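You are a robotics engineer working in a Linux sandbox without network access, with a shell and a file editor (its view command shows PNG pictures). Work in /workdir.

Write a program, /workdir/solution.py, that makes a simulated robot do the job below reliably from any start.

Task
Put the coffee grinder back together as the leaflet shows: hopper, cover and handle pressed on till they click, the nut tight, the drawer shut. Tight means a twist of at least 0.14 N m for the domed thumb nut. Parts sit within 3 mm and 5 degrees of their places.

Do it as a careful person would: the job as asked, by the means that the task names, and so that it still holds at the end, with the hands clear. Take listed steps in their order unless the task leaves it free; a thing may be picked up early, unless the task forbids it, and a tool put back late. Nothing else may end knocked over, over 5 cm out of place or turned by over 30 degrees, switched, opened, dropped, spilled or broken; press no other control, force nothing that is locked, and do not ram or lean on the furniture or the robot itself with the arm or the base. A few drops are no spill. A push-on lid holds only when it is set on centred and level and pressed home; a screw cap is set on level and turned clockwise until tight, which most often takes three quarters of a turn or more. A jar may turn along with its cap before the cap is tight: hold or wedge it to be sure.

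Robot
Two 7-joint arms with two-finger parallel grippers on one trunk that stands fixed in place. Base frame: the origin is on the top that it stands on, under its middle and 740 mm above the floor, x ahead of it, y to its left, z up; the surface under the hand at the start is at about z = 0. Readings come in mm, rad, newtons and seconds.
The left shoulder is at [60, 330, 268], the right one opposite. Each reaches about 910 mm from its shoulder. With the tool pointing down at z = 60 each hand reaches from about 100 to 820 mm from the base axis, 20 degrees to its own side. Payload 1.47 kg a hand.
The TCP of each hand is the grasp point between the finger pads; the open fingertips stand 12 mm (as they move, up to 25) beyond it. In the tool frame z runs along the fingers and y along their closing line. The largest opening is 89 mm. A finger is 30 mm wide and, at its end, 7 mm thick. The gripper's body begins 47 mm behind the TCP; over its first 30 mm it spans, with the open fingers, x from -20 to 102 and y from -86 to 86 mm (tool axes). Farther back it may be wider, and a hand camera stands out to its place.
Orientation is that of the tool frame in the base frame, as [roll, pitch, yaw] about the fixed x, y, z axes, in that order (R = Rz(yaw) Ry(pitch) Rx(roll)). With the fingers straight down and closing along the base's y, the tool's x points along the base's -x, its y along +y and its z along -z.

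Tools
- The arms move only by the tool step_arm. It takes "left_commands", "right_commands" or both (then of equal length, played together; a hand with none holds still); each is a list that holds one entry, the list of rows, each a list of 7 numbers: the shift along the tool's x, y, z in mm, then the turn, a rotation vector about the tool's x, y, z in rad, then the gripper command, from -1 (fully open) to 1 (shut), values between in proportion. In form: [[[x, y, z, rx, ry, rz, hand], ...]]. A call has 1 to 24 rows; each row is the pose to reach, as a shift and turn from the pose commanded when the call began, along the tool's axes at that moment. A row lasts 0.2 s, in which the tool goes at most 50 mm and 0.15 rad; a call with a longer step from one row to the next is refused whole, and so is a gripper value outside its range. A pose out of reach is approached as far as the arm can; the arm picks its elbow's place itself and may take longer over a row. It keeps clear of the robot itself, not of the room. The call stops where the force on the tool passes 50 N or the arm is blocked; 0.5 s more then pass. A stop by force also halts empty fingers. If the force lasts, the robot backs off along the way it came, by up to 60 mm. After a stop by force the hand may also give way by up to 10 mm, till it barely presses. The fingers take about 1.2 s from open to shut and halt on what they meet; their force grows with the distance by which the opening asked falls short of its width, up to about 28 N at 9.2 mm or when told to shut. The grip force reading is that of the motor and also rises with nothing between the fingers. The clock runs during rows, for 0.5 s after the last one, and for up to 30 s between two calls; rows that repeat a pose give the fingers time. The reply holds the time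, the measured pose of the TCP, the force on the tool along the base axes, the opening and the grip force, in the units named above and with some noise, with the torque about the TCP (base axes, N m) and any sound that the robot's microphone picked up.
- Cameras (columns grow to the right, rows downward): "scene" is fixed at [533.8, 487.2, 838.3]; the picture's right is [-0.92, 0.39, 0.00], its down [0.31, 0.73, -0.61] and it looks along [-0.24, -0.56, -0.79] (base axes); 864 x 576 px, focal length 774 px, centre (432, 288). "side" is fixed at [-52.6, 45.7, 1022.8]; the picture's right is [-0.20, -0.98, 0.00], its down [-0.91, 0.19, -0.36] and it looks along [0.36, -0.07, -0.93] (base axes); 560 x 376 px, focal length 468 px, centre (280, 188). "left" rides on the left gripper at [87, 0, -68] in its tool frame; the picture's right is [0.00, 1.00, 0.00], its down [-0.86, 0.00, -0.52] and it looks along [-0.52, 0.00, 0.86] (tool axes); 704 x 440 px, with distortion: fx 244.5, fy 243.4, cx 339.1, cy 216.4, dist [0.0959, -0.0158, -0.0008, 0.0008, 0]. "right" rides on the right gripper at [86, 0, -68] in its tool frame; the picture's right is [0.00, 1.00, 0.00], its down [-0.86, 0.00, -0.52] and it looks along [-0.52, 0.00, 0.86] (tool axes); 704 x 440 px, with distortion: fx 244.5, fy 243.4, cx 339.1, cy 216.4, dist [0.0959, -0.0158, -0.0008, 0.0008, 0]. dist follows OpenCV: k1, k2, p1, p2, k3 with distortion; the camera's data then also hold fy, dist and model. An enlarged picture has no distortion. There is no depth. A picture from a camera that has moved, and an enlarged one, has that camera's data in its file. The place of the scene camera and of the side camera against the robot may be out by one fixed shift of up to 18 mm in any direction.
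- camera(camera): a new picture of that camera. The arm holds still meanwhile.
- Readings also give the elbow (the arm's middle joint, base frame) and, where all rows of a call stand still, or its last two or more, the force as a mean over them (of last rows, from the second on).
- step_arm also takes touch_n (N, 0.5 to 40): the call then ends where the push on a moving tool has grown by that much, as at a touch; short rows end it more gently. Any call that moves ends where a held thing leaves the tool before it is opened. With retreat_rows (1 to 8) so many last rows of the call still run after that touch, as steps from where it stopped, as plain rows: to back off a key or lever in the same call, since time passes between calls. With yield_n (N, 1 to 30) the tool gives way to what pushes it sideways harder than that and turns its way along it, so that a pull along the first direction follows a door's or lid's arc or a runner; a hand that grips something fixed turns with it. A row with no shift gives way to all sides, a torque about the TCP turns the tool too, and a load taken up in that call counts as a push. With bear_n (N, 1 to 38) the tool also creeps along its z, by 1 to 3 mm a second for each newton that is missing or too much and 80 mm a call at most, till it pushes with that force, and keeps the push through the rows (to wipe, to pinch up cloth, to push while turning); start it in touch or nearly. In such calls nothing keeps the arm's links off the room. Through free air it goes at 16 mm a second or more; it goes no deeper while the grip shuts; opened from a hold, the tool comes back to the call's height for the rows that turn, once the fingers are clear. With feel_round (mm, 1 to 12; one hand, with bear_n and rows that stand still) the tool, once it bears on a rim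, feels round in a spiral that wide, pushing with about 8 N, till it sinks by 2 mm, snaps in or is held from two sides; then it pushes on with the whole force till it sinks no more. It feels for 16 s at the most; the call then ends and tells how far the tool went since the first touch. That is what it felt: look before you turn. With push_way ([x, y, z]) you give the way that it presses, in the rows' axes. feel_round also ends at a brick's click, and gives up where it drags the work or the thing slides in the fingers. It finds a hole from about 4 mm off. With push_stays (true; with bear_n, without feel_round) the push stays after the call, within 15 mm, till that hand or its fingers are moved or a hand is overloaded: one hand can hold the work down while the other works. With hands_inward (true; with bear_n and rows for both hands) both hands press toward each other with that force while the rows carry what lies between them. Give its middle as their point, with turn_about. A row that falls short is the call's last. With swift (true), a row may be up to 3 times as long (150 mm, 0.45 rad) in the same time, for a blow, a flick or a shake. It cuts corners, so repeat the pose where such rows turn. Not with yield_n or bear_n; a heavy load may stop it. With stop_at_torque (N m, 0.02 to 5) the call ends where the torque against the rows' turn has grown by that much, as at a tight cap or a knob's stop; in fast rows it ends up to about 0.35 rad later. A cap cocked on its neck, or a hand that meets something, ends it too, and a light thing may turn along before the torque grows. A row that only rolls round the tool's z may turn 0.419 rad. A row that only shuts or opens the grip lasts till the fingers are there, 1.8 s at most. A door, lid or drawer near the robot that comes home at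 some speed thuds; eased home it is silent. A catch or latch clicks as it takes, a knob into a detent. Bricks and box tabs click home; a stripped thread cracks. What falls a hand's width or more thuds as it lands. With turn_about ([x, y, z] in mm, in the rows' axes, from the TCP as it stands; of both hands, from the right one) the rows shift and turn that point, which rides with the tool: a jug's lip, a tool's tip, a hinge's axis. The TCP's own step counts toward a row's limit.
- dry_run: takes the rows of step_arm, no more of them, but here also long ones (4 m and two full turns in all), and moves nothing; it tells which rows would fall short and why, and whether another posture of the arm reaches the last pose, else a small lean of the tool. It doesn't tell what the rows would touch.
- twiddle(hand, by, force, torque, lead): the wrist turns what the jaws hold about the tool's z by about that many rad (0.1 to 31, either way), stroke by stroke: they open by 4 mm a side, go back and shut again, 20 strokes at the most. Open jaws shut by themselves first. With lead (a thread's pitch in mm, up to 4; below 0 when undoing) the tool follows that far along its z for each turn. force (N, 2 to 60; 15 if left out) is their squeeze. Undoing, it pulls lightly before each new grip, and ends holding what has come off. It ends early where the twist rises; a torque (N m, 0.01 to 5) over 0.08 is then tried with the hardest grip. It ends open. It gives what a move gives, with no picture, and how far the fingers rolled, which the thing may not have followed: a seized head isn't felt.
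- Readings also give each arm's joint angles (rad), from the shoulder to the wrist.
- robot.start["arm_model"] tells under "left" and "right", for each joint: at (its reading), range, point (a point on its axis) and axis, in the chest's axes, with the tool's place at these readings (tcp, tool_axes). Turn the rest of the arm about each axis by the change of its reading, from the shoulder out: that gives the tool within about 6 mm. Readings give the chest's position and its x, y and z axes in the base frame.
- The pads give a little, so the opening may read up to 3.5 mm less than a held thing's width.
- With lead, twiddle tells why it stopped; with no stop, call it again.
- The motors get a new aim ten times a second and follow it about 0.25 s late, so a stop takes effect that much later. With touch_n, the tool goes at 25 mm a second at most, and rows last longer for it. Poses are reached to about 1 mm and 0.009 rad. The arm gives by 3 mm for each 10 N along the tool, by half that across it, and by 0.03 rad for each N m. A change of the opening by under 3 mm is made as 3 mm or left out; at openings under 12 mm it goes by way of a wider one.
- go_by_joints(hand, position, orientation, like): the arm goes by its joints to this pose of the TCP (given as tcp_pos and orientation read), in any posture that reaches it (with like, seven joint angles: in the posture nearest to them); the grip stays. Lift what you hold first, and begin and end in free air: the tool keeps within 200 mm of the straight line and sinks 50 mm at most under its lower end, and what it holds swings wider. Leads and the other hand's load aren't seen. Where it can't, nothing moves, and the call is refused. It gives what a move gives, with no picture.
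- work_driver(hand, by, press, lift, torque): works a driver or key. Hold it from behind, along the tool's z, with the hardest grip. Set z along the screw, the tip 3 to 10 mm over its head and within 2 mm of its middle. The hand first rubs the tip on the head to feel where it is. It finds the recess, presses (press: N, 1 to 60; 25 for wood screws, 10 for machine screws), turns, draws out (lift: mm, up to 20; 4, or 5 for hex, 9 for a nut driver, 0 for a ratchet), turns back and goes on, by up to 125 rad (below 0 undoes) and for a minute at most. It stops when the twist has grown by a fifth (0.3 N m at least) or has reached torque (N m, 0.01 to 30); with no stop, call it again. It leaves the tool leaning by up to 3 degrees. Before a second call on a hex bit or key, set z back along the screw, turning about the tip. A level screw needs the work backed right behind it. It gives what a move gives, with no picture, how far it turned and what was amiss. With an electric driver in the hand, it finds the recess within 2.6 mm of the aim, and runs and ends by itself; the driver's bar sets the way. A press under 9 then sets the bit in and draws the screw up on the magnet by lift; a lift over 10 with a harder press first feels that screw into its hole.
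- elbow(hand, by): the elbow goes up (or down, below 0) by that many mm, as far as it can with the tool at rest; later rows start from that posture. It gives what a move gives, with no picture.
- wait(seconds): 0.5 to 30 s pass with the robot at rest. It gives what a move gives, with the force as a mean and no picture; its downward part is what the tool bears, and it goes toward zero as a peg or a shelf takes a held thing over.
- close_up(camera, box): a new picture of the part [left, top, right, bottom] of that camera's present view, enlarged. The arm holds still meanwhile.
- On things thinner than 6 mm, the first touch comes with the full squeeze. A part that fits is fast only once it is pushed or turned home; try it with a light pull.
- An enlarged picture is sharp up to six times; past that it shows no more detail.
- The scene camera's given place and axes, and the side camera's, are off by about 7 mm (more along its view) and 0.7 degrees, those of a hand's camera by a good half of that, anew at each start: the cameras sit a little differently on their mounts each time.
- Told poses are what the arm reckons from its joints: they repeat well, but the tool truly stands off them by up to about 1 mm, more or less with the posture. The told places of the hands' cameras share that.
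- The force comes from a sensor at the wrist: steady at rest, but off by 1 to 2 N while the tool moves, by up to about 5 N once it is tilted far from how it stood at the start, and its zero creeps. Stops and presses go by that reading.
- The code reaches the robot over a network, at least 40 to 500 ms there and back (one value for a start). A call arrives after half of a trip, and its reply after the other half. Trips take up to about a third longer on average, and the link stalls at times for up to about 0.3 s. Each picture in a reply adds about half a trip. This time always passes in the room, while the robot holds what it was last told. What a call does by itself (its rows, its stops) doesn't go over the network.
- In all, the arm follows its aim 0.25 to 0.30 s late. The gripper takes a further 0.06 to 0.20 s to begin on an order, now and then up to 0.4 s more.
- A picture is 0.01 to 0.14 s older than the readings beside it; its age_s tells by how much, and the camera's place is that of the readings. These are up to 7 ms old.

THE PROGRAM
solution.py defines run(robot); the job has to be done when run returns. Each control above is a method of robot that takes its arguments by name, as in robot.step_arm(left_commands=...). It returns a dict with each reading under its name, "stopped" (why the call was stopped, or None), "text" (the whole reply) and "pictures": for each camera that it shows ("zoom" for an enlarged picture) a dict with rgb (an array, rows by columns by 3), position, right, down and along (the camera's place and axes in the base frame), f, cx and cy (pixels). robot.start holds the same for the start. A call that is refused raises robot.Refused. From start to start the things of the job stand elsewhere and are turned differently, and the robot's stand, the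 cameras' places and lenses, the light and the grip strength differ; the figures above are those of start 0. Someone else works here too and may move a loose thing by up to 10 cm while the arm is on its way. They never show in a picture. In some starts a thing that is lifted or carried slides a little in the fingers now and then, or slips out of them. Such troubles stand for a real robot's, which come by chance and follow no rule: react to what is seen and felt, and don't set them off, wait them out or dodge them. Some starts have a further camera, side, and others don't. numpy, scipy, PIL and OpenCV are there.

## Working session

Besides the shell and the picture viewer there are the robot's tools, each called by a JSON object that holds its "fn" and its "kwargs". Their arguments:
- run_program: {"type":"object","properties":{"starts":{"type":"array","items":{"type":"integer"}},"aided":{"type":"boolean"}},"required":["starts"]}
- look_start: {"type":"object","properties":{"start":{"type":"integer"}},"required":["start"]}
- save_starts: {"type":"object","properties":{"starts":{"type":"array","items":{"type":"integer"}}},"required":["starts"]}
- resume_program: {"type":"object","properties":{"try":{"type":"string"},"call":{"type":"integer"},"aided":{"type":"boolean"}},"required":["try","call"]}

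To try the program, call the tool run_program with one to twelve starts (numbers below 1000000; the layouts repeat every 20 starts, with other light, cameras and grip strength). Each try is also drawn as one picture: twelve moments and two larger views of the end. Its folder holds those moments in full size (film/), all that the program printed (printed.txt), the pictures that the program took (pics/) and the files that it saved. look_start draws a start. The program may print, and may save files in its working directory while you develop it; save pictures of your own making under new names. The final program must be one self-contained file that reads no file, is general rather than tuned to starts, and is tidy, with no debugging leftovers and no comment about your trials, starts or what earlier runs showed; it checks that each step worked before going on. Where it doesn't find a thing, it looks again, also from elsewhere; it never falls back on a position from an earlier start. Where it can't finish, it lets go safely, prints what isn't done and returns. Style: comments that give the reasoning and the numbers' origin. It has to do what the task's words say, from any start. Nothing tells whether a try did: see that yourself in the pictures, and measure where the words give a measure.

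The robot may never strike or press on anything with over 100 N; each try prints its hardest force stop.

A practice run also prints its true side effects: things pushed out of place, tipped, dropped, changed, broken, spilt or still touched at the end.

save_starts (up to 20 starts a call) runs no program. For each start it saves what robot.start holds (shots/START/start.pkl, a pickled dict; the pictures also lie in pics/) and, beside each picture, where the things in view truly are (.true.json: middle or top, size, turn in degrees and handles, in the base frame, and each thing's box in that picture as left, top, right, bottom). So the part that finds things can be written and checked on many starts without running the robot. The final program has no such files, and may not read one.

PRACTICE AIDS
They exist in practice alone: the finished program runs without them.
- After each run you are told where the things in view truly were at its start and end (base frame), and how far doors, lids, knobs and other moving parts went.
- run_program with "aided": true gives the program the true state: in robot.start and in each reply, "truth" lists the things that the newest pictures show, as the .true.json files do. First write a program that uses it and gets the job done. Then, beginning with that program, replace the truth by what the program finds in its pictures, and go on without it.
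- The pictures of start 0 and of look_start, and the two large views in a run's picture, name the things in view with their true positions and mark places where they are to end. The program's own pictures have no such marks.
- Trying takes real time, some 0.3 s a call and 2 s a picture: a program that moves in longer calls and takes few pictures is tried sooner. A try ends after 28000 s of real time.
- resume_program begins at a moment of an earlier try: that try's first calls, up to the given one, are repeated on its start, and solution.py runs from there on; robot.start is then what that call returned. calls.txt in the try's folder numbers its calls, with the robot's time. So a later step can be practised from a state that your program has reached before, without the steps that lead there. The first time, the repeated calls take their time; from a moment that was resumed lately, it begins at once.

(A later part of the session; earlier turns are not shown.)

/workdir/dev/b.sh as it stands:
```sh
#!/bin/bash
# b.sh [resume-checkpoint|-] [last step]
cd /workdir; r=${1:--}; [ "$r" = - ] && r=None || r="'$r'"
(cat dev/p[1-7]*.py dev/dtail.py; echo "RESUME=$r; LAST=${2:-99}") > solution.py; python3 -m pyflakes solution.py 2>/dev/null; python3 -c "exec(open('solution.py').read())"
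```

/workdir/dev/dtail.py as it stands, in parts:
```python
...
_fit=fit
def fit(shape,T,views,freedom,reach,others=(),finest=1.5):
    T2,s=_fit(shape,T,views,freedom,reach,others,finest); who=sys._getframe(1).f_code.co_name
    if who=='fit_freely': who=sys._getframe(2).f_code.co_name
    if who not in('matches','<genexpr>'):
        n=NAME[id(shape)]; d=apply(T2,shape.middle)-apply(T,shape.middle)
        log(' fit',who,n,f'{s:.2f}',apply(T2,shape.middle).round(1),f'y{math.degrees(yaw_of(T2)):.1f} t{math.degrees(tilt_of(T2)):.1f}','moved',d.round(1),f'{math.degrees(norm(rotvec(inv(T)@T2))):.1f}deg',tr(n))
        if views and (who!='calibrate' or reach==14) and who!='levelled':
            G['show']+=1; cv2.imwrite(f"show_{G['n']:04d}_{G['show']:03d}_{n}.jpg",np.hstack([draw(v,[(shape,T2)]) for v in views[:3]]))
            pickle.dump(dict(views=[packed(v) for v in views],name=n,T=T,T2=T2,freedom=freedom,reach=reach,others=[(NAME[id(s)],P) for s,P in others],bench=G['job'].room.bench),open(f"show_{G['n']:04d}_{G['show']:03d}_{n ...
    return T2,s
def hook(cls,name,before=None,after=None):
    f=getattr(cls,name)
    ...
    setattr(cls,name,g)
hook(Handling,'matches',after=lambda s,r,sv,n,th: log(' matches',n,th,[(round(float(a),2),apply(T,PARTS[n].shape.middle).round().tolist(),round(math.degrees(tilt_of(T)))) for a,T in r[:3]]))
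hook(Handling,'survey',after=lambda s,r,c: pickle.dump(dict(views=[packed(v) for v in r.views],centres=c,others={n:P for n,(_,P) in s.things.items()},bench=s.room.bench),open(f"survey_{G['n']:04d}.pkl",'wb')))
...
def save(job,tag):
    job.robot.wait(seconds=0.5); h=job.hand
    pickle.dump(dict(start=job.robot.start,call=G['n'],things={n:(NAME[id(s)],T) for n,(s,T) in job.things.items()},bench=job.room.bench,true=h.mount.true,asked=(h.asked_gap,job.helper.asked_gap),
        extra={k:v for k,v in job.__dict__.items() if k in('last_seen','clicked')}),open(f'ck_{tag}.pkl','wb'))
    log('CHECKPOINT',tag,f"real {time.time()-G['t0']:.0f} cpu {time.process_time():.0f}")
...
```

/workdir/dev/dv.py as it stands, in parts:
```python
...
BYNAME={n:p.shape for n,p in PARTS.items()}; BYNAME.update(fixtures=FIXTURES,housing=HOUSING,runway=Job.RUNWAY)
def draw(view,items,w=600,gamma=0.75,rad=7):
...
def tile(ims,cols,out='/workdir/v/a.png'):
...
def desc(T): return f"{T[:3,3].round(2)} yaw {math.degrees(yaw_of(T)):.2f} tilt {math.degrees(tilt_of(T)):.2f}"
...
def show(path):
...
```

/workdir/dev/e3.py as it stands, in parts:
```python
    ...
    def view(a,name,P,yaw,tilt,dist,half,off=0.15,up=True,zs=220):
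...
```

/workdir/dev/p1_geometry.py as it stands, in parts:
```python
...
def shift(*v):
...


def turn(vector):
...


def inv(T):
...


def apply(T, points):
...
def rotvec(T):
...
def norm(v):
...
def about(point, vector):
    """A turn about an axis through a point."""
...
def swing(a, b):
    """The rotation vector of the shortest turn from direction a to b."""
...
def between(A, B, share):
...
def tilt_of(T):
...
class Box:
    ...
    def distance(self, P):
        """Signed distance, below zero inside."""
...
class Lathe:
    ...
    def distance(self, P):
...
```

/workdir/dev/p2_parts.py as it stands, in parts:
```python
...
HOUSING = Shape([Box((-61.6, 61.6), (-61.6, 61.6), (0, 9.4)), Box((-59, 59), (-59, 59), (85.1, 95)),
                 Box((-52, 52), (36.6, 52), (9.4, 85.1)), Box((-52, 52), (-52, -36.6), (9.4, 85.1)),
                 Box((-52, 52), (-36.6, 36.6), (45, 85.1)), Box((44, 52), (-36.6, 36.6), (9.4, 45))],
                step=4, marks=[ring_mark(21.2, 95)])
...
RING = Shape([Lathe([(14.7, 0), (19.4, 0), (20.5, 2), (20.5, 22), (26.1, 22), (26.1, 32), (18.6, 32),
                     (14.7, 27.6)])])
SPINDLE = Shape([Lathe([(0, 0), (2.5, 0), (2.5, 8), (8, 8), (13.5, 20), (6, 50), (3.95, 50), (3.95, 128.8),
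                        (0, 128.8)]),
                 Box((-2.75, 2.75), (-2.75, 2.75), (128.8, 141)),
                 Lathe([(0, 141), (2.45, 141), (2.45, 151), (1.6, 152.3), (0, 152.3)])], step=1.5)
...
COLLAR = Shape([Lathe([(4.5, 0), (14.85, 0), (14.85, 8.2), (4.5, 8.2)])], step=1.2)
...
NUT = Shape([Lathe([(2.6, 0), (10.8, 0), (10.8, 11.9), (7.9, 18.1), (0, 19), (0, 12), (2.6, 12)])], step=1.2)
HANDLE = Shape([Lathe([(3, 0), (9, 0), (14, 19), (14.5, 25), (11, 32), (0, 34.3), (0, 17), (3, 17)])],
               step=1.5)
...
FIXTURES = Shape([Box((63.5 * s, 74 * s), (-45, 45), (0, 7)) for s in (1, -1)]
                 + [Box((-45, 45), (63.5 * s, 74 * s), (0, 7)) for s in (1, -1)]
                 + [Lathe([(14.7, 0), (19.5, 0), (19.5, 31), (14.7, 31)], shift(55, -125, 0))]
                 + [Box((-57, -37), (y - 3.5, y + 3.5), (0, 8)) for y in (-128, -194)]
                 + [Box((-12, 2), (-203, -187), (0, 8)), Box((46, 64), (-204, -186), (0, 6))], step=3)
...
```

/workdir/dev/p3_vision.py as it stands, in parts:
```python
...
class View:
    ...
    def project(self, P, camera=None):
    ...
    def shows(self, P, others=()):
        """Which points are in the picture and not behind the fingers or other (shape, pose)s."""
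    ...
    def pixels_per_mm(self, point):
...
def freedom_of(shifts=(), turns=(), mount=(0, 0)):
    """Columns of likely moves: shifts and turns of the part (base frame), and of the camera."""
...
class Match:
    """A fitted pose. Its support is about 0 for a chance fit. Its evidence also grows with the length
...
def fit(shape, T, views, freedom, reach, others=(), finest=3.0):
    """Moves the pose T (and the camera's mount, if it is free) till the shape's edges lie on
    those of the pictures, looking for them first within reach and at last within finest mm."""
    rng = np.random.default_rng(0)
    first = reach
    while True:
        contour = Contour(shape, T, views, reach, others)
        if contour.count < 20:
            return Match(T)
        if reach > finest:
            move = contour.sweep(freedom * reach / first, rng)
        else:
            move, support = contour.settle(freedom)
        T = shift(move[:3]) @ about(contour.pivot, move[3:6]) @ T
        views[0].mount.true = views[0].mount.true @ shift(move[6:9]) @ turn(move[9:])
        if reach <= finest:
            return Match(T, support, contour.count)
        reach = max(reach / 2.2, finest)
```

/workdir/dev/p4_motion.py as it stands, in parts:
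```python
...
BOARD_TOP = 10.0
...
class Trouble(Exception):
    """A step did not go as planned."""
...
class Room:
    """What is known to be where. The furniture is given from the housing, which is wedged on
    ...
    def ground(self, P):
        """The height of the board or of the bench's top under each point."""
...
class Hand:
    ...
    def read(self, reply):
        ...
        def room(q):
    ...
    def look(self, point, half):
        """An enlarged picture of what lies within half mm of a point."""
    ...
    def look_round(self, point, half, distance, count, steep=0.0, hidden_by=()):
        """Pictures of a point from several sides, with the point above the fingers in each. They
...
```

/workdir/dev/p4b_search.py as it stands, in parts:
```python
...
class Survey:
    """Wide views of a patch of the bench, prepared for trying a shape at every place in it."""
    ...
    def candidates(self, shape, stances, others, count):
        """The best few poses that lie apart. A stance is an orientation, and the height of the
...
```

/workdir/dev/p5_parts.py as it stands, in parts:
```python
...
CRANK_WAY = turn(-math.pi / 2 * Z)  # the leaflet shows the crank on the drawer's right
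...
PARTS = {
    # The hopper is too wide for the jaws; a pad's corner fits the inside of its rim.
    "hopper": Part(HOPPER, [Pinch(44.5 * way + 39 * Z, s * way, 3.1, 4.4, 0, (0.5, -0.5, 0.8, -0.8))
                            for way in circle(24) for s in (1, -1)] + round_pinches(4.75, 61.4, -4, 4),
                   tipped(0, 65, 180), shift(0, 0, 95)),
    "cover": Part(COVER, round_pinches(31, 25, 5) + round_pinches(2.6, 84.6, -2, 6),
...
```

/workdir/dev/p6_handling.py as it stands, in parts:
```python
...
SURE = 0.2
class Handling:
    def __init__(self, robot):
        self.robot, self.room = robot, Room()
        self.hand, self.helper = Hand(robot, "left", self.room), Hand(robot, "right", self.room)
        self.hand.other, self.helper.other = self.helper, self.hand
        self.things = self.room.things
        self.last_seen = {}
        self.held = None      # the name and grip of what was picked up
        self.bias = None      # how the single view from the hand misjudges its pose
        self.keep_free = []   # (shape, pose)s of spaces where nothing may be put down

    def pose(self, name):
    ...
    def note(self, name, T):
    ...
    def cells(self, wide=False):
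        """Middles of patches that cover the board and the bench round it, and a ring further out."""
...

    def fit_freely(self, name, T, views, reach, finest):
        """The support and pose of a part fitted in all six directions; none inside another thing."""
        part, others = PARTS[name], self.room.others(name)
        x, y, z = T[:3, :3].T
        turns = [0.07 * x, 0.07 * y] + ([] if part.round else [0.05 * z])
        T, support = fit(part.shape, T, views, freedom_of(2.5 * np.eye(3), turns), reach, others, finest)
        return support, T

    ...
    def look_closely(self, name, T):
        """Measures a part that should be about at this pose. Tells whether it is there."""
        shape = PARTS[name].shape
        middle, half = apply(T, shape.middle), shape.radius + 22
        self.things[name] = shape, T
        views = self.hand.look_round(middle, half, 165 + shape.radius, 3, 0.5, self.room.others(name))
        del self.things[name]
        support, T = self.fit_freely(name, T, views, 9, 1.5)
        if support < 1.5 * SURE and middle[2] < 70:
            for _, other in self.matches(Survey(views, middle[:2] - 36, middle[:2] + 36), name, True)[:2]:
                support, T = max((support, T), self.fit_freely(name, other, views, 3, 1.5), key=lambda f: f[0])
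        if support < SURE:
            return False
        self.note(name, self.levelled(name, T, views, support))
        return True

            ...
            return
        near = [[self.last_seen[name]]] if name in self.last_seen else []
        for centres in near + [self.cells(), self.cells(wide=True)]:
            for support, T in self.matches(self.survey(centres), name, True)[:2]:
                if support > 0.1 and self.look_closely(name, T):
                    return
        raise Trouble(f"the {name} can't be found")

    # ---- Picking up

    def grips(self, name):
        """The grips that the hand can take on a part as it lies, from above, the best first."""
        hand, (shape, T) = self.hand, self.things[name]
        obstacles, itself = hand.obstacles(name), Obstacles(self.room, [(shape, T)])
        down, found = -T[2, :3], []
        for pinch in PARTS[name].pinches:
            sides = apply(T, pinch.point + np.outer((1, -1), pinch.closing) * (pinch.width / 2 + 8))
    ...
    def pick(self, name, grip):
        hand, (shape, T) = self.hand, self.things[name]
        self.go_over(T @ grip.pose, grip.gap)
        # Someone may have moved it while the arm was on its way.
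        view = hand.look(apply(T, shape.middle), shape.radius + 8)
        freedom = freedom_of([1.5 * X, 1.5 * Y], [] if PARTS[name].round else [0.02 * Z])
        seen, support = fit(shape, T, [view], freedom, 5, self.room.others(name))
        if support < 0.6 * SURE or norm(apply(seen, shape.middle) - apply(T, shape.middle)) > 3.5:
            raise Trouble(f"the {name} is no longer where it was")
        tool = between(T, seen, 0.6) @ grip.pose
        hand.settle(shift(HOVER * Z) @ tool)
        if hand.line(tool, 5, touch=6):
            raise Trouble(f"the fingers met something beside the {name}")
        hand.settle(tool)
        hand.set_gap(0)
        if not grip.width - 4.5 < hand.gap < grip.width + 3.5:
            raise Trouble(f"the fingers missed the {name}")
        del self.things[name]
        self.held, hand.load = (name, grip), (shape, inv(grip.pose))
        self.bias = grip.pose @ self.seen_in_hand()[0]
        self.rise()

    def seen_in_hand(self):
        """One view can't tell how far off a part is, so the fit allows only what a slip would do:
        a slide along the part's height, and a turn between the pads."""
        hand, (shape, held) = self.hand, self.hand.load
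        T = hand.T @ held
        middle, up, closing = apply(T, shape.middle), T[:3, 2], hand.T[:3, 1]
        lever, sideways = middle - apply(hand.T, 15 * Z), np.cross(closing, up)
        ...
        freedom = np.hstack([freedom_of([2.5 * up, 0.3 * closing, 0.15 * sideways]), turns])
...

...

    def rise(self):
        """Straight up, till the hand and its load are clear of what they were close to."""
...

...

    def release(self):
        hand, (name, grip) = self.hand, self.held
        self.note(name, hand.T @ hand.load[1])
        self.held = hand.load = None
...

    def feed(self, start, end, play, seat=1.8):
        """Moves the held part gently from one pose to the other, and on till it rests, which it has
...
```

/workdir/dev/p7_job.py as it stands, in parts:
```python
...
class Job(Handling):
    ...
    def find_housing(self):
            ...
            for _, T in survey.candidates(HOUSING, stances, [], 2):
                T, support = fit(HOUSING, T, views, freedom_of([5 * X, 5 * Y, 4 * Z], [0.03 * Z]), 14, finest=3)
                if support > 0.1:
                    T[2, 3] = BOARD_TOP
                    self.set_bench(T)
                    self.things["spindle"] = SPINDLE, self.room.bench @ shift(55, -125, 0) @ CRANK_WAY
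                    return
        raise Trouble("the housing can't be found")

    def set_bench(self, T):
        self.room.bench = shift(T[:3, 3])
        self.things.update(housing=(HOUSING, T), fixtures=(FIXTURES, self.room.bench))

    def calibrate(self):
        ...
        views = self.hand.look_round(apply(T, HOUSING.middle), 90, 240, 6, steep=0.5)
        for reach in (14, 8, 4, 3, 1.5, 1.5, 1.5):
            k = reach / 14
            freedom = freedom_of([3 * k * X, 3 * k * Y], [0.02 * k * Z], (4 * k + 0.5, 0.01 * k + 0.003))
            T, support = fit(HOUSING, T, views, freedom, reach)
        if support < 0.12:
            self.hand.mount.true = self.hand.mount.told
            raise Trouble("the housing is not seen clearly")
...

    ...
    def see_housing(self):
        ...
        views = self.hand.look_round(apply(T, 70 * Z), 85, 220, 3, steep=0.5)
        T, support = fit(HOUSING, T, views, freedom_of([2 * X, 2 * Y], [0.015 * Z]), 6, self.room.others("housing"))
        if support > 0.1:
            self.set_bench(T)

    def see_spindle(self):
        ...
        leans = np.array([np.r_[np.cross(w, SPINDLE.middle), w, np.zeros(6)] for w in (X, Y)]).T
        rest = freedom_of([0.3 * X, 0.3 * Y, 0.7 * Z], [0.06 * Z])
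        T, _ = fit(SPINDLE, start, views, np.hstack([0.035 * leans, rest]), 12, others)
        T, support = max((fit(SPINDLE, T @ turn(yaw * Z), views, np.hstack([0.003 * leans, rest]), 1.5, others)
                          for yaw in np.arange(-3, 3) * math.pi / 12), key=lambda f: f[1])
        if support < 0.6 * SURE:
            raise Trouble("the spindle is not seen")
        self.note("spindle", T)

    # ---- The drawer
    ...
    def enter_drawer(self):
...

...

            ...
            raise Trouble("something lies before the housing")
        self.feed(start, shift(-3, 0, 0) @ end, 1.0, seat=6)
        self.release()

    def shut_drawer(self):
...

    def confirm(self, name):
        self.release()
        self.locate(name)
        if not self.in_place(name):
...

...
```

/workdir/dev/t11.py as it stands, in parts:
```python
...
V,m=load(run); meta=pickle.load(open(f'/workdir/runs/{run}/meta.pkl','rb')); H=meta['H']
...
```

```bash
cd /workdir; python3 - <<'E'
p='dev/p6_handling.py'; s=open(p).read()
def rep(a,b):
    global s
    assert s.count(a)==1,(s.count(a),a)
    s=s.replace(a,b)
rep('''        self.bias = None      # how the single view from the hand misjudges its pose
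''','''        self.first_seen = None  # its pose in the tool frame as it looked before it was lifted
        self.built_in = set()
''')
a=s.index("    def fit_freely("); b=s.index("    # ---- Picking up")
s=s[:a]+'''    def fit_freely(self, name, T, views, reach, finest=3.0):
        part = PARTS[name]
        x, y, z = T[:3, :3].T
        turns = [0.07 * x, 0.07 * y] + ([] if part.round else [0.05 * z])
        return fit(part.shape, T, views, freedom_of(2.5 * np.eye(3), turns), reach, self.room.others(name), finest)

    def matches(self, survey, name, thorough):
        """The places that look most like a part, the best first."""
        shape, others, found = PARTS[name].shape, self.room.others(name), []
        stances = list(survey.stances(self.room, PARTS[name], thorough))
        for _, T in survey.candidates(shape, stances, self.room.others(name, "fixtures"), 5):
            middle = apply(T, shape.middle)
            views = [view for view in survey.views if view.shows(middle + [5 * Z], others).all()]
            views.sort(key=lambda view: -view.pixels_per_mm(middle))
            if len(views) > 1:
                match = self.fit_freely(name, T, views[:4], 9, 4.5)
                match.evidence /= len(views[:4])
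                # No part lies within another one, or in the ground.
                points = apply(match.pose, shape.cloud[::5])
                depths = np.min([other.distance(apply(inv(P), points)) for other, P in others]
                                + [points[:, 2] - self.room.ground(points)], 0)
                inner = [norm(apply(P, other.middle)[:2] - middle[:2]) < 0.5 * other.radius
                         for other, P in self.room.others(name, "fixtures")]
                if np.mean(depths < -3) < 0.15 and not any(inner):
                    found.append(match)
        return sorted(found, key=lambda match: -match.evidence)

    def take_stock(self, names):
        """Finds these parts roughly, so that the arm can keep clear of them."""
        survey = self.survey(self.cells())
        for name in names:
            self.things.pop(name, None)
        for name in names:
            found = self.matches(survey, name, False)
            if not found or found[0].support < SURE:
                found += self.matches(survey, name, True)
            best = max(found + [Match(None)], key=lambda match: match.evidence)
            if best.support > 0.6 * SURE:
                self.note(name, best.pose)

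    def look_closely(self, name, T):
        """Measures a part that should be about at this pose. Tells whether it is there."""
        part, shape = PARTS[name], PARTS[name].shape
        middle = apply(T, shape.middle)
        self.things[name] = shape, T
        views = self.hand.look_round(middle, shape.radius + 22, 165 + shape.radius, 3, 0.5, self.room.others(name))
        del self.things[name]
        best = self.fit_freely(name, T, views, 9)
        # A part that was built in is partly hidden, and is hardly to be mistaken there.
        if name in self.built_in and best.support > 0.6 * SURE:
            self.note(name, best.pose)
            return True
        self.built_in.discard(name)
        if middle[2] < 70 and (best.support < 1.5 * SURE or not part.round):
            for other in self.matches(Survey(views, middle[:2] - 36, middle[:2] + 36), name, True)[:2]:
                best = max(best, self.fit_freely(name, other.pose, views, 3), key=lambda match: match.evidence)
        if best.support < SURE:
            return False
        self.note(name, self.levelled(name, best, views))
        return True

    def levelled(self, name, match, views):
        """A part that stands nearly level on the ground or on a rest (6 or 8 mm high) does so exactly."""
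        part, T = PARTS[name], match.pose
        level = about(apply(T, part.shape.middle), swing(T[:3, 2], Z)) @ T
        gaps = self.room.ground(T[:3, 3]) + np.array([0, 6, 8]) - level[2, 3]
        gap = gaps[np.abs(gaps).argmin()]
        if tilt_of(T) * part.shape.radius < 2 and abs(gap) < 2:
            freedom = freedom_of([X, Y], [] if part.round else [0.01 * Z])
            level = fit(part.shape, shift(gap * Z) @ level, views, freedom, 3, self.room.others(name))
            if level.support > 0.75 * match.support:
                return level.pose
        return T

    def locate(self, name):
        """Looks where the part should be, then round there, then all over the bench."""
        if name in self.things and self.look_closely(name, self.pose(name)):
            return
        near = [[self.last_seen[name]]] if name in self.last_seen else []
        for centres in near + [self.cells(), self.cells(wide=True)]:
            for match in self.matches(self.survey(centres), name, True)[:2]:
                if match.support > 0.6 * SURE and self.look_closely(name, match.pose):
                    return
        raise Trouble(f"the {name} can't be found")

'''+s[b:]
rep('''        seen, support = fit(shape, T, [view], freedom, 5, self.room.others(name))
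        if support < 0.6 * SURE or norm(apply(seen, shape.middle) - apply(T, shape.middle)) > 3.5:
            raise Trouble(f"the {name} is no longer where it was")
        tool = between(T, seen, 0.6) @ grip.pose
''','''        seen = fit(shape, T, [view], freedom, 5, self.room.others(name))
        if seen.support < 0.5 * SURE or norm(apply(seen.pose, shape.middle) - apply(T, shape.middle)) > 3.5:
            raise Trouble(f"the {name} is no longer where it was")
        tool = between(T, seen.pose, 0.4) @ grip.pose
''')
rep('''        del self.things[name]
        self.held, hand.load = (name, grip), (shape, inv(grip.pose))
        self.bias = grip.pose @ self.seen_in_hand()[0]
''','''        del self.things[name]
        self.built_in.discard(name)
        self.held, hand.load = (name, grip), (shape, inv(grip.pose))
        self.first_seen = self.seen_in_hand(inv(grip.pose))
''')
a=s.index("    def seen_in_hand("); b=s.index("    def rise(")
s=s[:a]+'''    def seen_in_hand(self, held):
        """The match of the held part, in the tool frame. One view can't tell how far off the part is,
        so it is taken to move along its height rather than across the pads."""
        hand, shape = self.hand, self.hand.load[0]
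        T = hand.T @ held
        middle, up, closing = apply(T, shape.middle), T[:3, 2], hand.T[:3, 1]
        lever, sideways = middle - apply(hand.T, 15 * Z), np.cross(closing, up)
        turns = np.array([np.r_[np.cross(w, lever), w, np.zeros(6)] for w in (0.06 * closing, 0.015 * sideways)]).T
        freedom = np.hstack([freedom_of([2.5 * up, 0.8 * closing, 0.1 * sideways]), turns])
        match = fit(shape, T, [hand.look(middle, shape.radius + 6)], freedom, 7, self.room.others())
        match.pose = inv(hand.T) @ match.pose
        return match

    def check_load(self):
        """Compares the part in the hand with how it looked there before it was lifted, so that the
        camera's own error drops out. A slip is a slide along its height and a turn between the pads."""
        hand, (shape, _), (name, grip) = self.hand, self.hand.load, self.held
        seen = self.seen_in_hand(self.first_seen.pose)
        if hand.gap < grip.width - 5 or (seen.support < 0.25 * SURE and grip.width < 6):
            hand.load = None
            raise Trouble(f"the {name} is no longer in the fingers")
        held, change = inv(grip.pose), seen.pose @ inv(self.first_seen.pose)
        pads, up = 15 * Z, held[:3, 2]
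        slip = shift(up * (up @ (apply(change, pads) - pads))) @ about(pads, Y * rotvec(change))
        points = apply(held, shape.cloud)
        if min(seen.support, self.first_seen.support) > 0.6 * SURE and norm(apply(slip, points) - points).max() > 1:
            hand.load = shape, slip @ held

'''+s[b:]
rep('''    def release(self):
        hand, (name, grip) = self.hand, self.held
''','''    def release(self, built_in=False):
        hand, (name, grip) = self.hand, self.held
        if built_in:
            self.built_in.add(name)
''')
open(p,'w').write(s)

p='dev/p7_job.py'; s=open(p).read()
rep('''                T, support = fit(HOUSING, T, views, freedom_of([5 * X, 5 * Y, 4 * Z], [0.03 * Z]), 14, finest=3)
                if support > 0.1:
                    T[2, 3] = BOARD_TOP
                    self.set_bench(T)
                    self.things["spindle"] = SPINDLE, self.room.bench @ shift(55, -125, 0) @ CRANK_WAY
                    return
''','''                match = fit(HOUSING, T, views, freedom_of([5 * X, 5 * Y, 4 * Z], [0.03 * Z]), 14, finest=7)
                if match.support > 0.6 * SURE:
                    self.set_bench(match.pose)
                    self.note("spindle", self.room.bench @ shift(55, -125, 0) @ CRANK_WAY)
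                    return
''')
rep('''    def set_bench(self, T):
''','''    def set_bench(self, T):
        T[2, 3] = BOARD_TOP
''')
rep('''        for reach in (14, 8, 4, 3, 1.5, 1.5, 1.5):
            k = reach / 14
            freedom = freedom_of([3 * k * X, 3 * k * Y], [0.02 * k * Z], (4 * k + 0.5, 0.01 * k + 0.003))
            T, support = fit(HOUSING, T, views, freedom, reach)
        if support < 0.12:
''','''        for reach in (14, 6, 3):
            k = reach / 14
            freedom = freedom_of([3 * k * X, 3 * k * Y, 0.4 * Z], [0.02 * k * Z], (4 * k + 0.5, 0.01 * k + 0.002))
            match = fit(HOUSING, T, views, freedom, reach)
            T = match.pose
        if match.support < SURE:
''')
rep('''        T, support = fit(HOUSING, T, views, freedom_of([2 * X, 2 * Y], [0.015 * Z]), 6, self.room.others("housing"))
        if support > 0.1:
            self.set_bench(T)
''','''        match = fit(HOUSING, T, views, freedom_of([2 * X, 2 * Y, 0.4 * Z], [0.015 * Z]), 6, self.room.others("housing"))
        if match.support > SURE:
            self.set_bench(match.pose)
''')
rep('''        rest = freedom_of([0.3 * X, 0.3 * Y, 0.7 * Z], [0.06 * Z])
        T, _ = fit(SPINDLE, start, views, np.hstack([0.035 * leans, rest]), 12, others)
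        T, support = max((fit(SPINDLE, T @ turn(yaw * Z), views, np.hstack([0.003 * leans, rest]), 1.5, others)
                          for yaw in np.arange(-3, 3) * math.pi / 12), key=lambda f: f[1])
        if support < 0.6 * SURE:
            raise Trouble("the spindle is not seen")
        self.note("spindle", T)
''','''        rest = freedom_of([0.3 * X, 0.3 * Y, 0.7 * Z], [0.15 * Z])
        T = fit(SPINDLE, start, views, np.hstack([0.035 * leans, rest]), 12, others).pose
        best = max((fit(SPINDLE, T @ turn(yaw * Z), views, np.hstack([0.005 * leans, rest]), 2, others)
                    for yaw in np.arange(-3, 3) * math.pi / 12), key=lambda match: match.support)
        if best.support < 0.6 * SURE:
            raise Trouble("the spindle is not seen")
        self.note("spindle", best.pose)
''')
rep('''        self.feed(start, shift(-3, 0, 0) @ end, 1.0, seat=6)
        self.release()
''','''        self.feed(start, shift(-3, 0, 0) @ end, 1.0, seat=6)
        self.release(built_in=True)
''')
rep('''    def confirm(self, name):
        self.release()
''','''    def confirm(self, name):
        self.release(built_in=True)
''')
open(p,'w').write(s)

p='dev/dtail.py'; s=open(p).read()
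rep('''def fit(shape,T,views,freedom,reach,others=(),finest=1.5):
    T2,s=_fit(shape,T,views,freedom,reach,others,finest); who''','''def fit(shape,T,views,freedom,reach,others=(),finest=3.0):
    M=_fit(shape,T,views,freedom,reach,others,finest); T2,s=M.pose,M.support; who''')
rep("f'{s:.2f}',apply","f'{s:.2f} e{M.evidence:.0f}',apply")
rep("    return T2,s\n","    return M\n")
rep("[(round(float(a),2),apply(T,PARTS[n].shape.middle).round().tolist(),round(math.degrees(tilt_of(T)))) for a,T in r[:3]]","' '.join(f'({m.support:.2f} e{m.evidence:.0f} {apply(m.pose,PARTS[n].shape.middle).round()} t{math.degrees(tilt_of(m.pose)):.0f})' for m in r[:3])")
rep("in('last_seen','clicked')","in('last_seen','clicked','built_in')")
open(p,'w').write(s)
E
dev/b.sh 034_start0/ck_1.pkl; cat > dev/t15.py <<'E'
exec(open('/workdir/dev/dv.py').read())
d=show(sys.argv[1]); 
h=Handling.__new__(Handling); h.room=Room(); h.things=h.room.things; h.last_seen={}; h.room.bench=d['bench']
h.things.update(housing=(HOUSING,d['bench']),fixtures=(FIXTURES,d['bench']),spindle=(SPINDLE,d['bench']@shift(55,-125,0)))
c=np.array(d['centres']); sv=Survey(d['views'],c.min(0)-150,c.max(0)+150)
for n in PARTS:
    if n=='spindle': continue
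    t=time.time(); r=h.matches(sv,n,False)
    print(n,f'{time.time()-t:.1f}s',' '.join(f'({m.support:.2f} e{m.evidence:.0f} {apply(m.pose,PARTS[n].shape.middle).round()} t{math.degrees(tilt_of(m.pose)):.0f})' for m in r[:4]))
    h.note(n,r[0].pose)
E
python3 dev/t15.py 034_start0/survey_0064
```

```text
hopper 1.2s (0.29 e48 [216. -46.  30.] t0) (0.03 e-21 [ 125. -395.   26.] t2) (0.02 e-24 [ 244. -320.   30.] t20) (0.02 e-25 [ 297. -314.   26.] t22)
cover 1.2s (0.27 e31 [318. 222.  19.] t3) (0.06 e-8 [488.  75.  32.] t3) (0.05 e-9 [560. -29.  22.] t4)
drawer 7.8s (0.26 e62 [ 342. -331.   18.] t1) (0.20 e38 [ 325. -330.   19.] t3) (0.11 e5 [ 228. -327.   22.] t4) (0.11 e2 [ 435. -330.   21.] t2)
ring 1.4s (0.50 e93 [486.  86.  26.] t0) (0.05 e-11 [ 100. -402.   13.] t13) (0.05 e-12 [510. 124.  28.] t6) (0.02 e-16 [ 311. -380.   14.] t1)
crank 8.0s (0.35 e75 [ 430. -325.   16.] t7) (0.10 e-1 [352. -60.  21.] t2) (0.08 e-6 [ 548. -367.    9.] t4) (0.03 e-20 [ 203. -423.   16.] t4)
collar 1.4s (0.44 e45 [ 475. -252.   18.] t4) (0.12 e3 [ 398. -194.   18.] t5)
handle 1.5s (0.49 e46 [507. 165.  26.] t1) (0.07 e-2 [ 393. -307.   18.] t5) (0.04 e-7 [ 107. -362.   23.] t7)
washer 1.5s (0.45 e36 [ 415. -252.   18.] t2) (0.22 e15 [ 402. -199.   11.] t18) (0.05 e-6 [ 109. -340.    2.] t14)
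nut 1.6s (0.10 e-0 [ 372. -180.   18.] t6) (0.09 e-1 [ 104. -365.   20.] t4) (0.08 e-2 [202.  -9.  14.] t1) (0.07 e-3 [ 372. -252.   17.] t6)
```

```bash
cd /workdir; cat >> dev/t15.py <<'E'
del h.things['nut']; n='nut'; shape=NUT
st=list(sv.stances(h.room,PARTS[n],False))
for sc,T in sv.candidates(shape,st,h.room.others(n,'fixtures'),5):
    middle=apply(T,shape.middle); views=[v for v in sv.views if v.shows(middle+[5*Z],h.room.others(n)).all()]; views.sort(key=lambda v:-v.pixels_per_mm(middle))
    m=h.fit_freely(n,T,views[:4],9,4.5) if len(views)>1 else Match(T)
    print(round(sc,3),middle,len(views),round(m.support,2),desc(m.pose))
T=shift(402,-198,10); middle=apply(T,shape.middle); views=[v for v in sv.views if v.shows(middle+[5*Z],h.room.others(n)).all()]
ims=[]
for v in views:
    im=draw(v,[(NUT,T)],w=2112); u=(v.project(middle)*3).astype(int); ims.append(im[max(u[1]-130,0):u[1]+130,max(u[0]-130,0):u[0]+130])
tile(ims,6)
E
python3 dev/t15.py 034_start0/survey_0064 | tail -5
```

```text
0.289 [ 403.65 -197.96   19.5 ] 6 0.51 [ 403.28 -198.97    5.56] yaw -0.01 tilt 2.08
0.123 [  99.65 -369.96    9.5 ] 4 0.09 [ 104.38 -365.38   10.04] yaw -0.02 tilt 3.85
0.103 [ 371.65 -181.96   19.5 ] 8 0.1 [ 372.96 -180.22    8.17] yaw -0.02 tilt 5.88
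0.101 [199.65  -9.96   9.5 ] 3 0.08 [201.59  -9.34   4.8 ] yaw 0.01 tilt 1.01
0.093 [ 371.65 -249.96   19.5 ] 9 0.07 [ 372.58 -251.48    7.32] yaw -0.15 tilt 6.06
```

View /workdir/v/a.png

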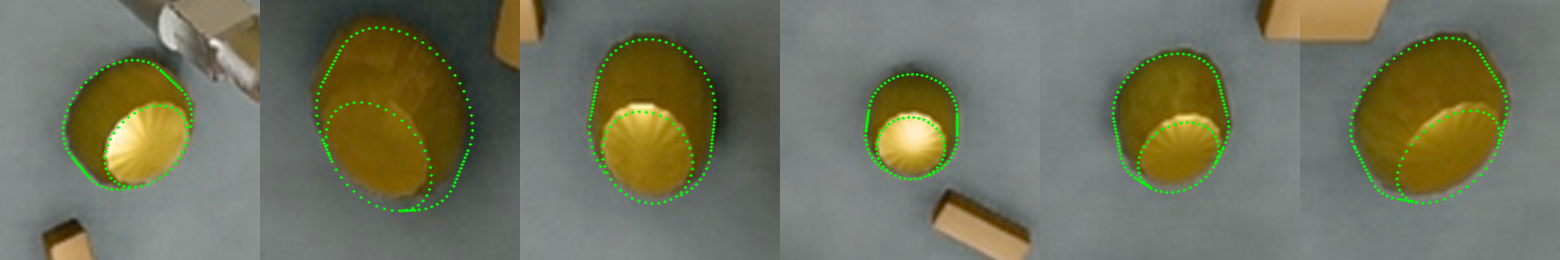

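```bash
cd /workdir; cat > dev/t18.py <<'E'
exec(open('/workdir/dev/dv.py').read())
d=show('034_start0/show_0021_002'); V=d['views']; m=V[0].mount; far=show('034_start0/show_0008_001')['views']
for v in far: v.mount=m
sv=show('034_start0/survey_0064')
for v in sv['views']: v.mount=m
for use in (V,V+far,V[:4]+far):
  m.true=m.told; T=d['T']
  for reach in (14,6,3):
    k=reach/14
    r=fit(HOUSING,T,use,freedom_of([3*k*X,3*k*Y,0.4*Z],[0.02*k*Z],(4*k+0.5,0.01*k+0.002)),reach); T=r.pose
    E=inv(m.told)@m.true; print(round(r.support,2),desc(T),E[:3,3],np.degrees(rotvec(E)))
  for sh,T in ((NUT,shift(402,-198,10)),(RING,shift(486,87,10)),(HANDLE,shift(507,164,10)),(COLLAR,shift(475,-251,16))):
    middle=apply(T,sh.middle); views=[v for v in sv['views'] if v.shows(middle+[5*Z],[(HOUSING,d['T2'])]).all()]; views.sort(key=lambda v:-v.pixels_per_mm(middle))
    r=fit(sh,T,views[:4],freedom_of(2.5*np.eye(3),[0.07*X,0.07*Y]),9,finest=4.5); print('   ',desc(r.pose),round(r.support,2))
  for k in ['0071_003','0077_006','0109_012','0164_021','0177_025']:
    e=show('034_start0/show_'+k); e['views'][0].mount.true=m.true
    r=fit(BYNAME[e['name']],e['T2'],e['views'],e['freedom'],5,e['others']); print('   ',k,e['name'],desc(r.pose),round(r.support,2),round(r.evidence))
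E
python3 dev/t18.py
```

```text
0.44 [419.59 -55.86  10.16] yaw -0.07 tilt 0.00 [ 0.62  3.44 -0.7 ] [ 0.26 -0.5   0.13]
0.44 [419.62 -55.93  10.55] yaw -0.11 tilt 0.00 [ 0.68  3.73 -0.97] [ 0.26 -0.52  0.16]
0.45 [419.64 -55.96  10.77] yaw -0.13 tilt 0.00 [ 0.73  3.87 -1.13] [ 0.25 -0.53  0.18]
    [ 403.32 -199.09    6.41] yaw -0.01 tilt 2.26 0.5
    [486.    85.89  10.93] yaw 0.00 tilt 0.49 0.5
    [507.74 164.29   9.46] yaw -0.01 tilt 1.46 0.49
    [ 475.03 -251.58   15.36] yaw 0.04 tilt 2.78 0.4
    0071_003 drawer [ 376.29 -331.84    0.07] yaw 178.11 tilt 0.86 0.29 249
    0077_006 hopper [216.51 -45.8   10.42] yaw -0.00 tilt 0.17 0.31 204
    0109_012 hopper [156.97  83.34   0.12] yaw 60.04 tilt 0.16 0.3 178
    0164_021 drawer [264.71  85.23  10.19] yaw -0.16 tilt 0.32 0.35 341
    0177_025 drawer [265.19  84.97  10.48] yaw -0.14 tilt 0.52 0.36 349
0.35 [419.62 -55.88  10.18] yaw 0.01 tilt 0.00 [ 0.51  3.34 -0.78] [ 0.18 -0.47  0.09]
0.36 [419.63 -55.92  10.53] yaw -0.06 tilt 0.00 [ 0.65  3.52 -1.02] [ 0.16 -0.5   0.12]
0.35 [419.66 -55.93  10.68] yaw -0.05 tilt 0.00 [ 0.61  3.74 -1.15] [ 0.19 -0.49  0.13]
    [ 403.32 -199.08    6.69] yaw -0.00 tilt 2.33 0.51
    [485.87  86.    11.21] yaw 0.00 tilt 0.55 0.5
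    [507.58 164.21   9.71] yaw -0.02 tilt 1.37 0.47
    [ 474.97 -251.4    15.77] yaw 0.05 tilt 3.22 0.4
    0071_003 drawer [ 376.29 -331.83    0.11] yaw 178.18 tilt 0.87 0.28 248
    0077_006 hopper [216.52 -45.75  10.45] yaw -0.00 tilt 0.12 0.31 207
    0109_012 hopper [156.94  83.29   0.14] yaw 60.04 tilt 0.11 0.3 180
    0164_021 drawer [264.71  85.14  10.21] yaw -0.09 tilt 0.35 0.35 342
    0177_025 drawer [265.18  84.91  10.54] yaw -0.07 tilt 0.52 0.36 348
0.34 [419.5  -55.8    9.92] yaw 0.06 tilt 0.00 [ 0.62  3.36 -0.71] [ 0.21 -0.46  0.02]
0.34 [419.54 -55.82  10.25] yaw 0.07 tilt 0.00 [ 0.58  3.54 -0.9 ] [ 0.19 -0.45  0.01]
0.34 [419.59 -55.83  10.31] yaw 0.04 tilt 0.00 [ 0.57  3.69 -0.98] [ 0.22 -0.46  0.04]
    [ 403.3  -199.08    6.4 ] yaw -0.01 tilt 2.22 0.51
    [485.93  86.24  11.  ] yaw 0.00 tilt 0.48 0.5
    [507.47 164.35   9.56] yaw -0.02 tilt 1.33 0.47
    [ 475.02 -251.44   15.59] yaw 0.02 tilt 2.70 0.4
    0071_003 drawer [ 376.28 -331.82   -0.14] yaw 178.27 tilt 0.87 0.28 249
    0077_006 hopper [216.45 -45.74  10.26] yaw -0.00 tilt 0.14 0.31 205
    0109_012 hopper [156.93  83.25  -0.07] yaw 60.04 tilt 0.13 0.3 177
    0164_021 drawer [264.67  85.04   9.98] yaw -0.00 tilt 0.37 0.35 343
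    0177_025 drawer [265.17  84.83  10.31] yaw 0.03 tilt 0.54 0.36 349
```

```bash
cd /workdir; python3 - <<'E'
p='dev/p6_handling.py'; s=open(p).read()
a="+ [points[:, 2] - self.room.ground(points)], 0)"
assert a in s
s=s.replace(a,"+ [points[:, 2] - self.room.ground(points) + 5], 0)")
open(p,'w').write(s)
E
dev/b.sh 034_start0/ck_1.pkl
```

```text
(no output)
```

{"fn": "resume_program", "kwargs": {"try": "034_start0", "call": 332, "aided": true}}

```text
start 0: the program ran to its end; ended at 1962 s after 732 calls; force stops 0; side effects: none; picture: runs/035_start0/film.png
truly, at the start (base frame, mm): grounds drawer middle [342.0, -329.0, 19.0], turned 88.0 degrees; burr ring middle [486.0, 87.0, 26.0], turned -170.0 degrees; burr spindle middle [475.0, -180.0, 86.0], turned -90.0 degrees; knurled collar middle [475.0, -250.0, 20.0], turned -90.0 degrees; fibre washer middle [415.0, -250.0, 20.0], turned -90.0 degrees; grinder crank middle [430.0, -324.0, 18.0], turned -95.0 degrees; bean hopper middle [217.0, -45.0, 32.0], turned 67.0 degrees; hopper cover middle [318.0, 223.0, 20.0], turned -85.0 degrees; domed thumb nut middle [402.0, -197.0, 20.0], turned -85.0 degrees; crank handle middle [507.0, 165.0, 27.0], turned -77.0 degrees; grinder housing middle [420.0, -55.0, 58.0], turned -90.0 degrees; coffee grinder work board middle [365.0, -55.0, 21.0], turned -90.0 degrees; coffee grinder leaflet middle [636.0, -199.0, 133.0], turned -89.0 degrees
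truly, at the end (base frame, mm): grounds drawer middle [404.0, -55.0, 39.0], turned -90.0 degrees; burr ring middle [421.0, -55.0, 99.0], turned -155.0 degrees; burr spindle middle [422.0, -55.0, 139.0], turned -104.0 degrees; knurled collar middle [421.0, -55.0, 182.0], turned -61.0 degrees; fibre washer middle [421.0, -55.0, 189.0], turned -93.0 degrees; grinder crank middle [421.0, -93.0, 202.0], turned -91.0 degrees; bean hopper middle [421.0, -55.0, 127.0], turned 172.0 degrees; hopper cover middle [421.0, -55.0, 160.0], turned -54.0 degrees; domed thumb nut middle [422.0, -56.0, 214.0], turned 35.0 degrees; crank handle middle [507.0, 165.0, 27.0], turned -77.0 degrees; grinder housing middle [421.0, -55.0, 58.0], turned -90.0 degrees; coffee grinder work board middle [365.0, -55.0, 21.0], turned -90.0 degrees; coffee grinder leaflet middle [636.0, -199.0, 133.0], turned -89.0 degrees
he twist at the wrist rose to the torque asked for
Trying again: there is no free way for the arm
[909 1657s]  fit look_closely nut 0.44 e101 [420.4 -56.6 213.3] y-7.8 t1.5 moved [-0.7  0.1 -0.3] 0.7deg TRUE [421.0, -56.0, 214.0] y65.0 t1
[916 1670s]  fit look_closely crank 0.21 e75 [422.5 -93.6 201.9] y-86.8 t1.1 moved [ 1.9  0.1 -0.3] 3.4deg TRUE [423.0, -93.0, 202.0] y-87.0 t1
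[932 1711s] STOP twiddle the twist at the wrist rose to the torque asked for
[932 1711s] twiddle 0.122 2 [421.0, -56.5, 230.5] [-0.6, 0.8, -1.1] [-0.12, -0.08, 0.03] 32.8 2.091 R [-0.2, -0.2, 0.1] : 2
stopped: the twist at the wrist rose to the torque asked for
Trying again: there is no free way for the arm
[949 1735s]  fit look_closely nut 0.42 e89 [421.  -56.7 213.2] y-7.8 t2.0 moved [ 0.6 -0.1 -0. ] 0.8deg TRUE [421.0, -56.0, 214.0] y58.0 t1
[956 1749s]  fit look_closely crank 0.23 e94 [421.9 -94.  202. ] y-88.8 t0.7 moved [ 1.3 -0.3 -0.2] 1.5deg TRUE [422.0, -93.0, 202.0] y-89.0 t1
[976 1794s] STOP twiddle the twist at the wrist rose to the torque asked for
[976 1794s] twiddle 0.017 2 [420.6, -56.6, 231.9] [-0.7, 1.2, -0.8] [-0.18, -0.11, 0.03] 32.8 2.178 R [-0.2, 0.3, -0.1] : 2
stopped: the twist at the wrist rose to the torque asked for
Trying again: there is no free way for the arm
[993 1818s]  fit look_closely nut 0.44 e94 [420.6 -56.6 213. ] y-7.8 t1.1 moved [-0.4  0.1 -0.2] 1.0deg TRUE [421.0, -56.0, 214.0] y47.0 t1
[1000 1831s]  fit look_closely crank 0.22 e85 [421.8 -94.  201.9] y-88.3 t0.5 moved [ 1.3 -0.2 -0.3] 1.8deg TRUE [422.0, -93.0, 202.0] y-88.0 t1
[1016 1872s] STOP twiddle the twist at the wrist rose to the torque asked for
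[1016 1872s] twiddle 0.297 2 [420.9, -57.1, 230.6] [-0.6, 1.1, -0.7] [-0.16, -0.1, 0.02] 33.6 2.049 R [0.1, 0.4, 0.2] : 2
stopped: the twist at the wrist rose to the torque asked for
Trying again: there is no free way for the arm
[1033 1896s]  fit look_closely nut 0.44 e95 [420.9 -56.7 213.1] y-7.8 t1.5 moved [ 0.3 -0.   0. ] 0.7deg TRUE [421.0, -56.0, 214.0] y39.0 t1
[1040 1909s]  fit look_closely crank 0.20 e75 [422.2 -94.  202.1] y-88.1 t1.4 moved [ 1.6 -0.3 -0.1] 2.4deg TRUE [423.0, -93.0, 202.0] y-88.0 t1
[1056 1950s] STOP twiddle the twist at the wrist rose to the torque asked for
[1056 1950s] twiddle 0.122 2 [421.0, -57.5, 230.1] [-0.3, 1.4, -1.0] [-0.21, -0.04, 0.02] 33.6 2.0 R [-0.1, -0.2, -0.2] : 2
stopped: the twist at the wrist rose to the torque asked for
Trying again: there is no free way for the arm
[1064 1962s] NOT DONE nut
```

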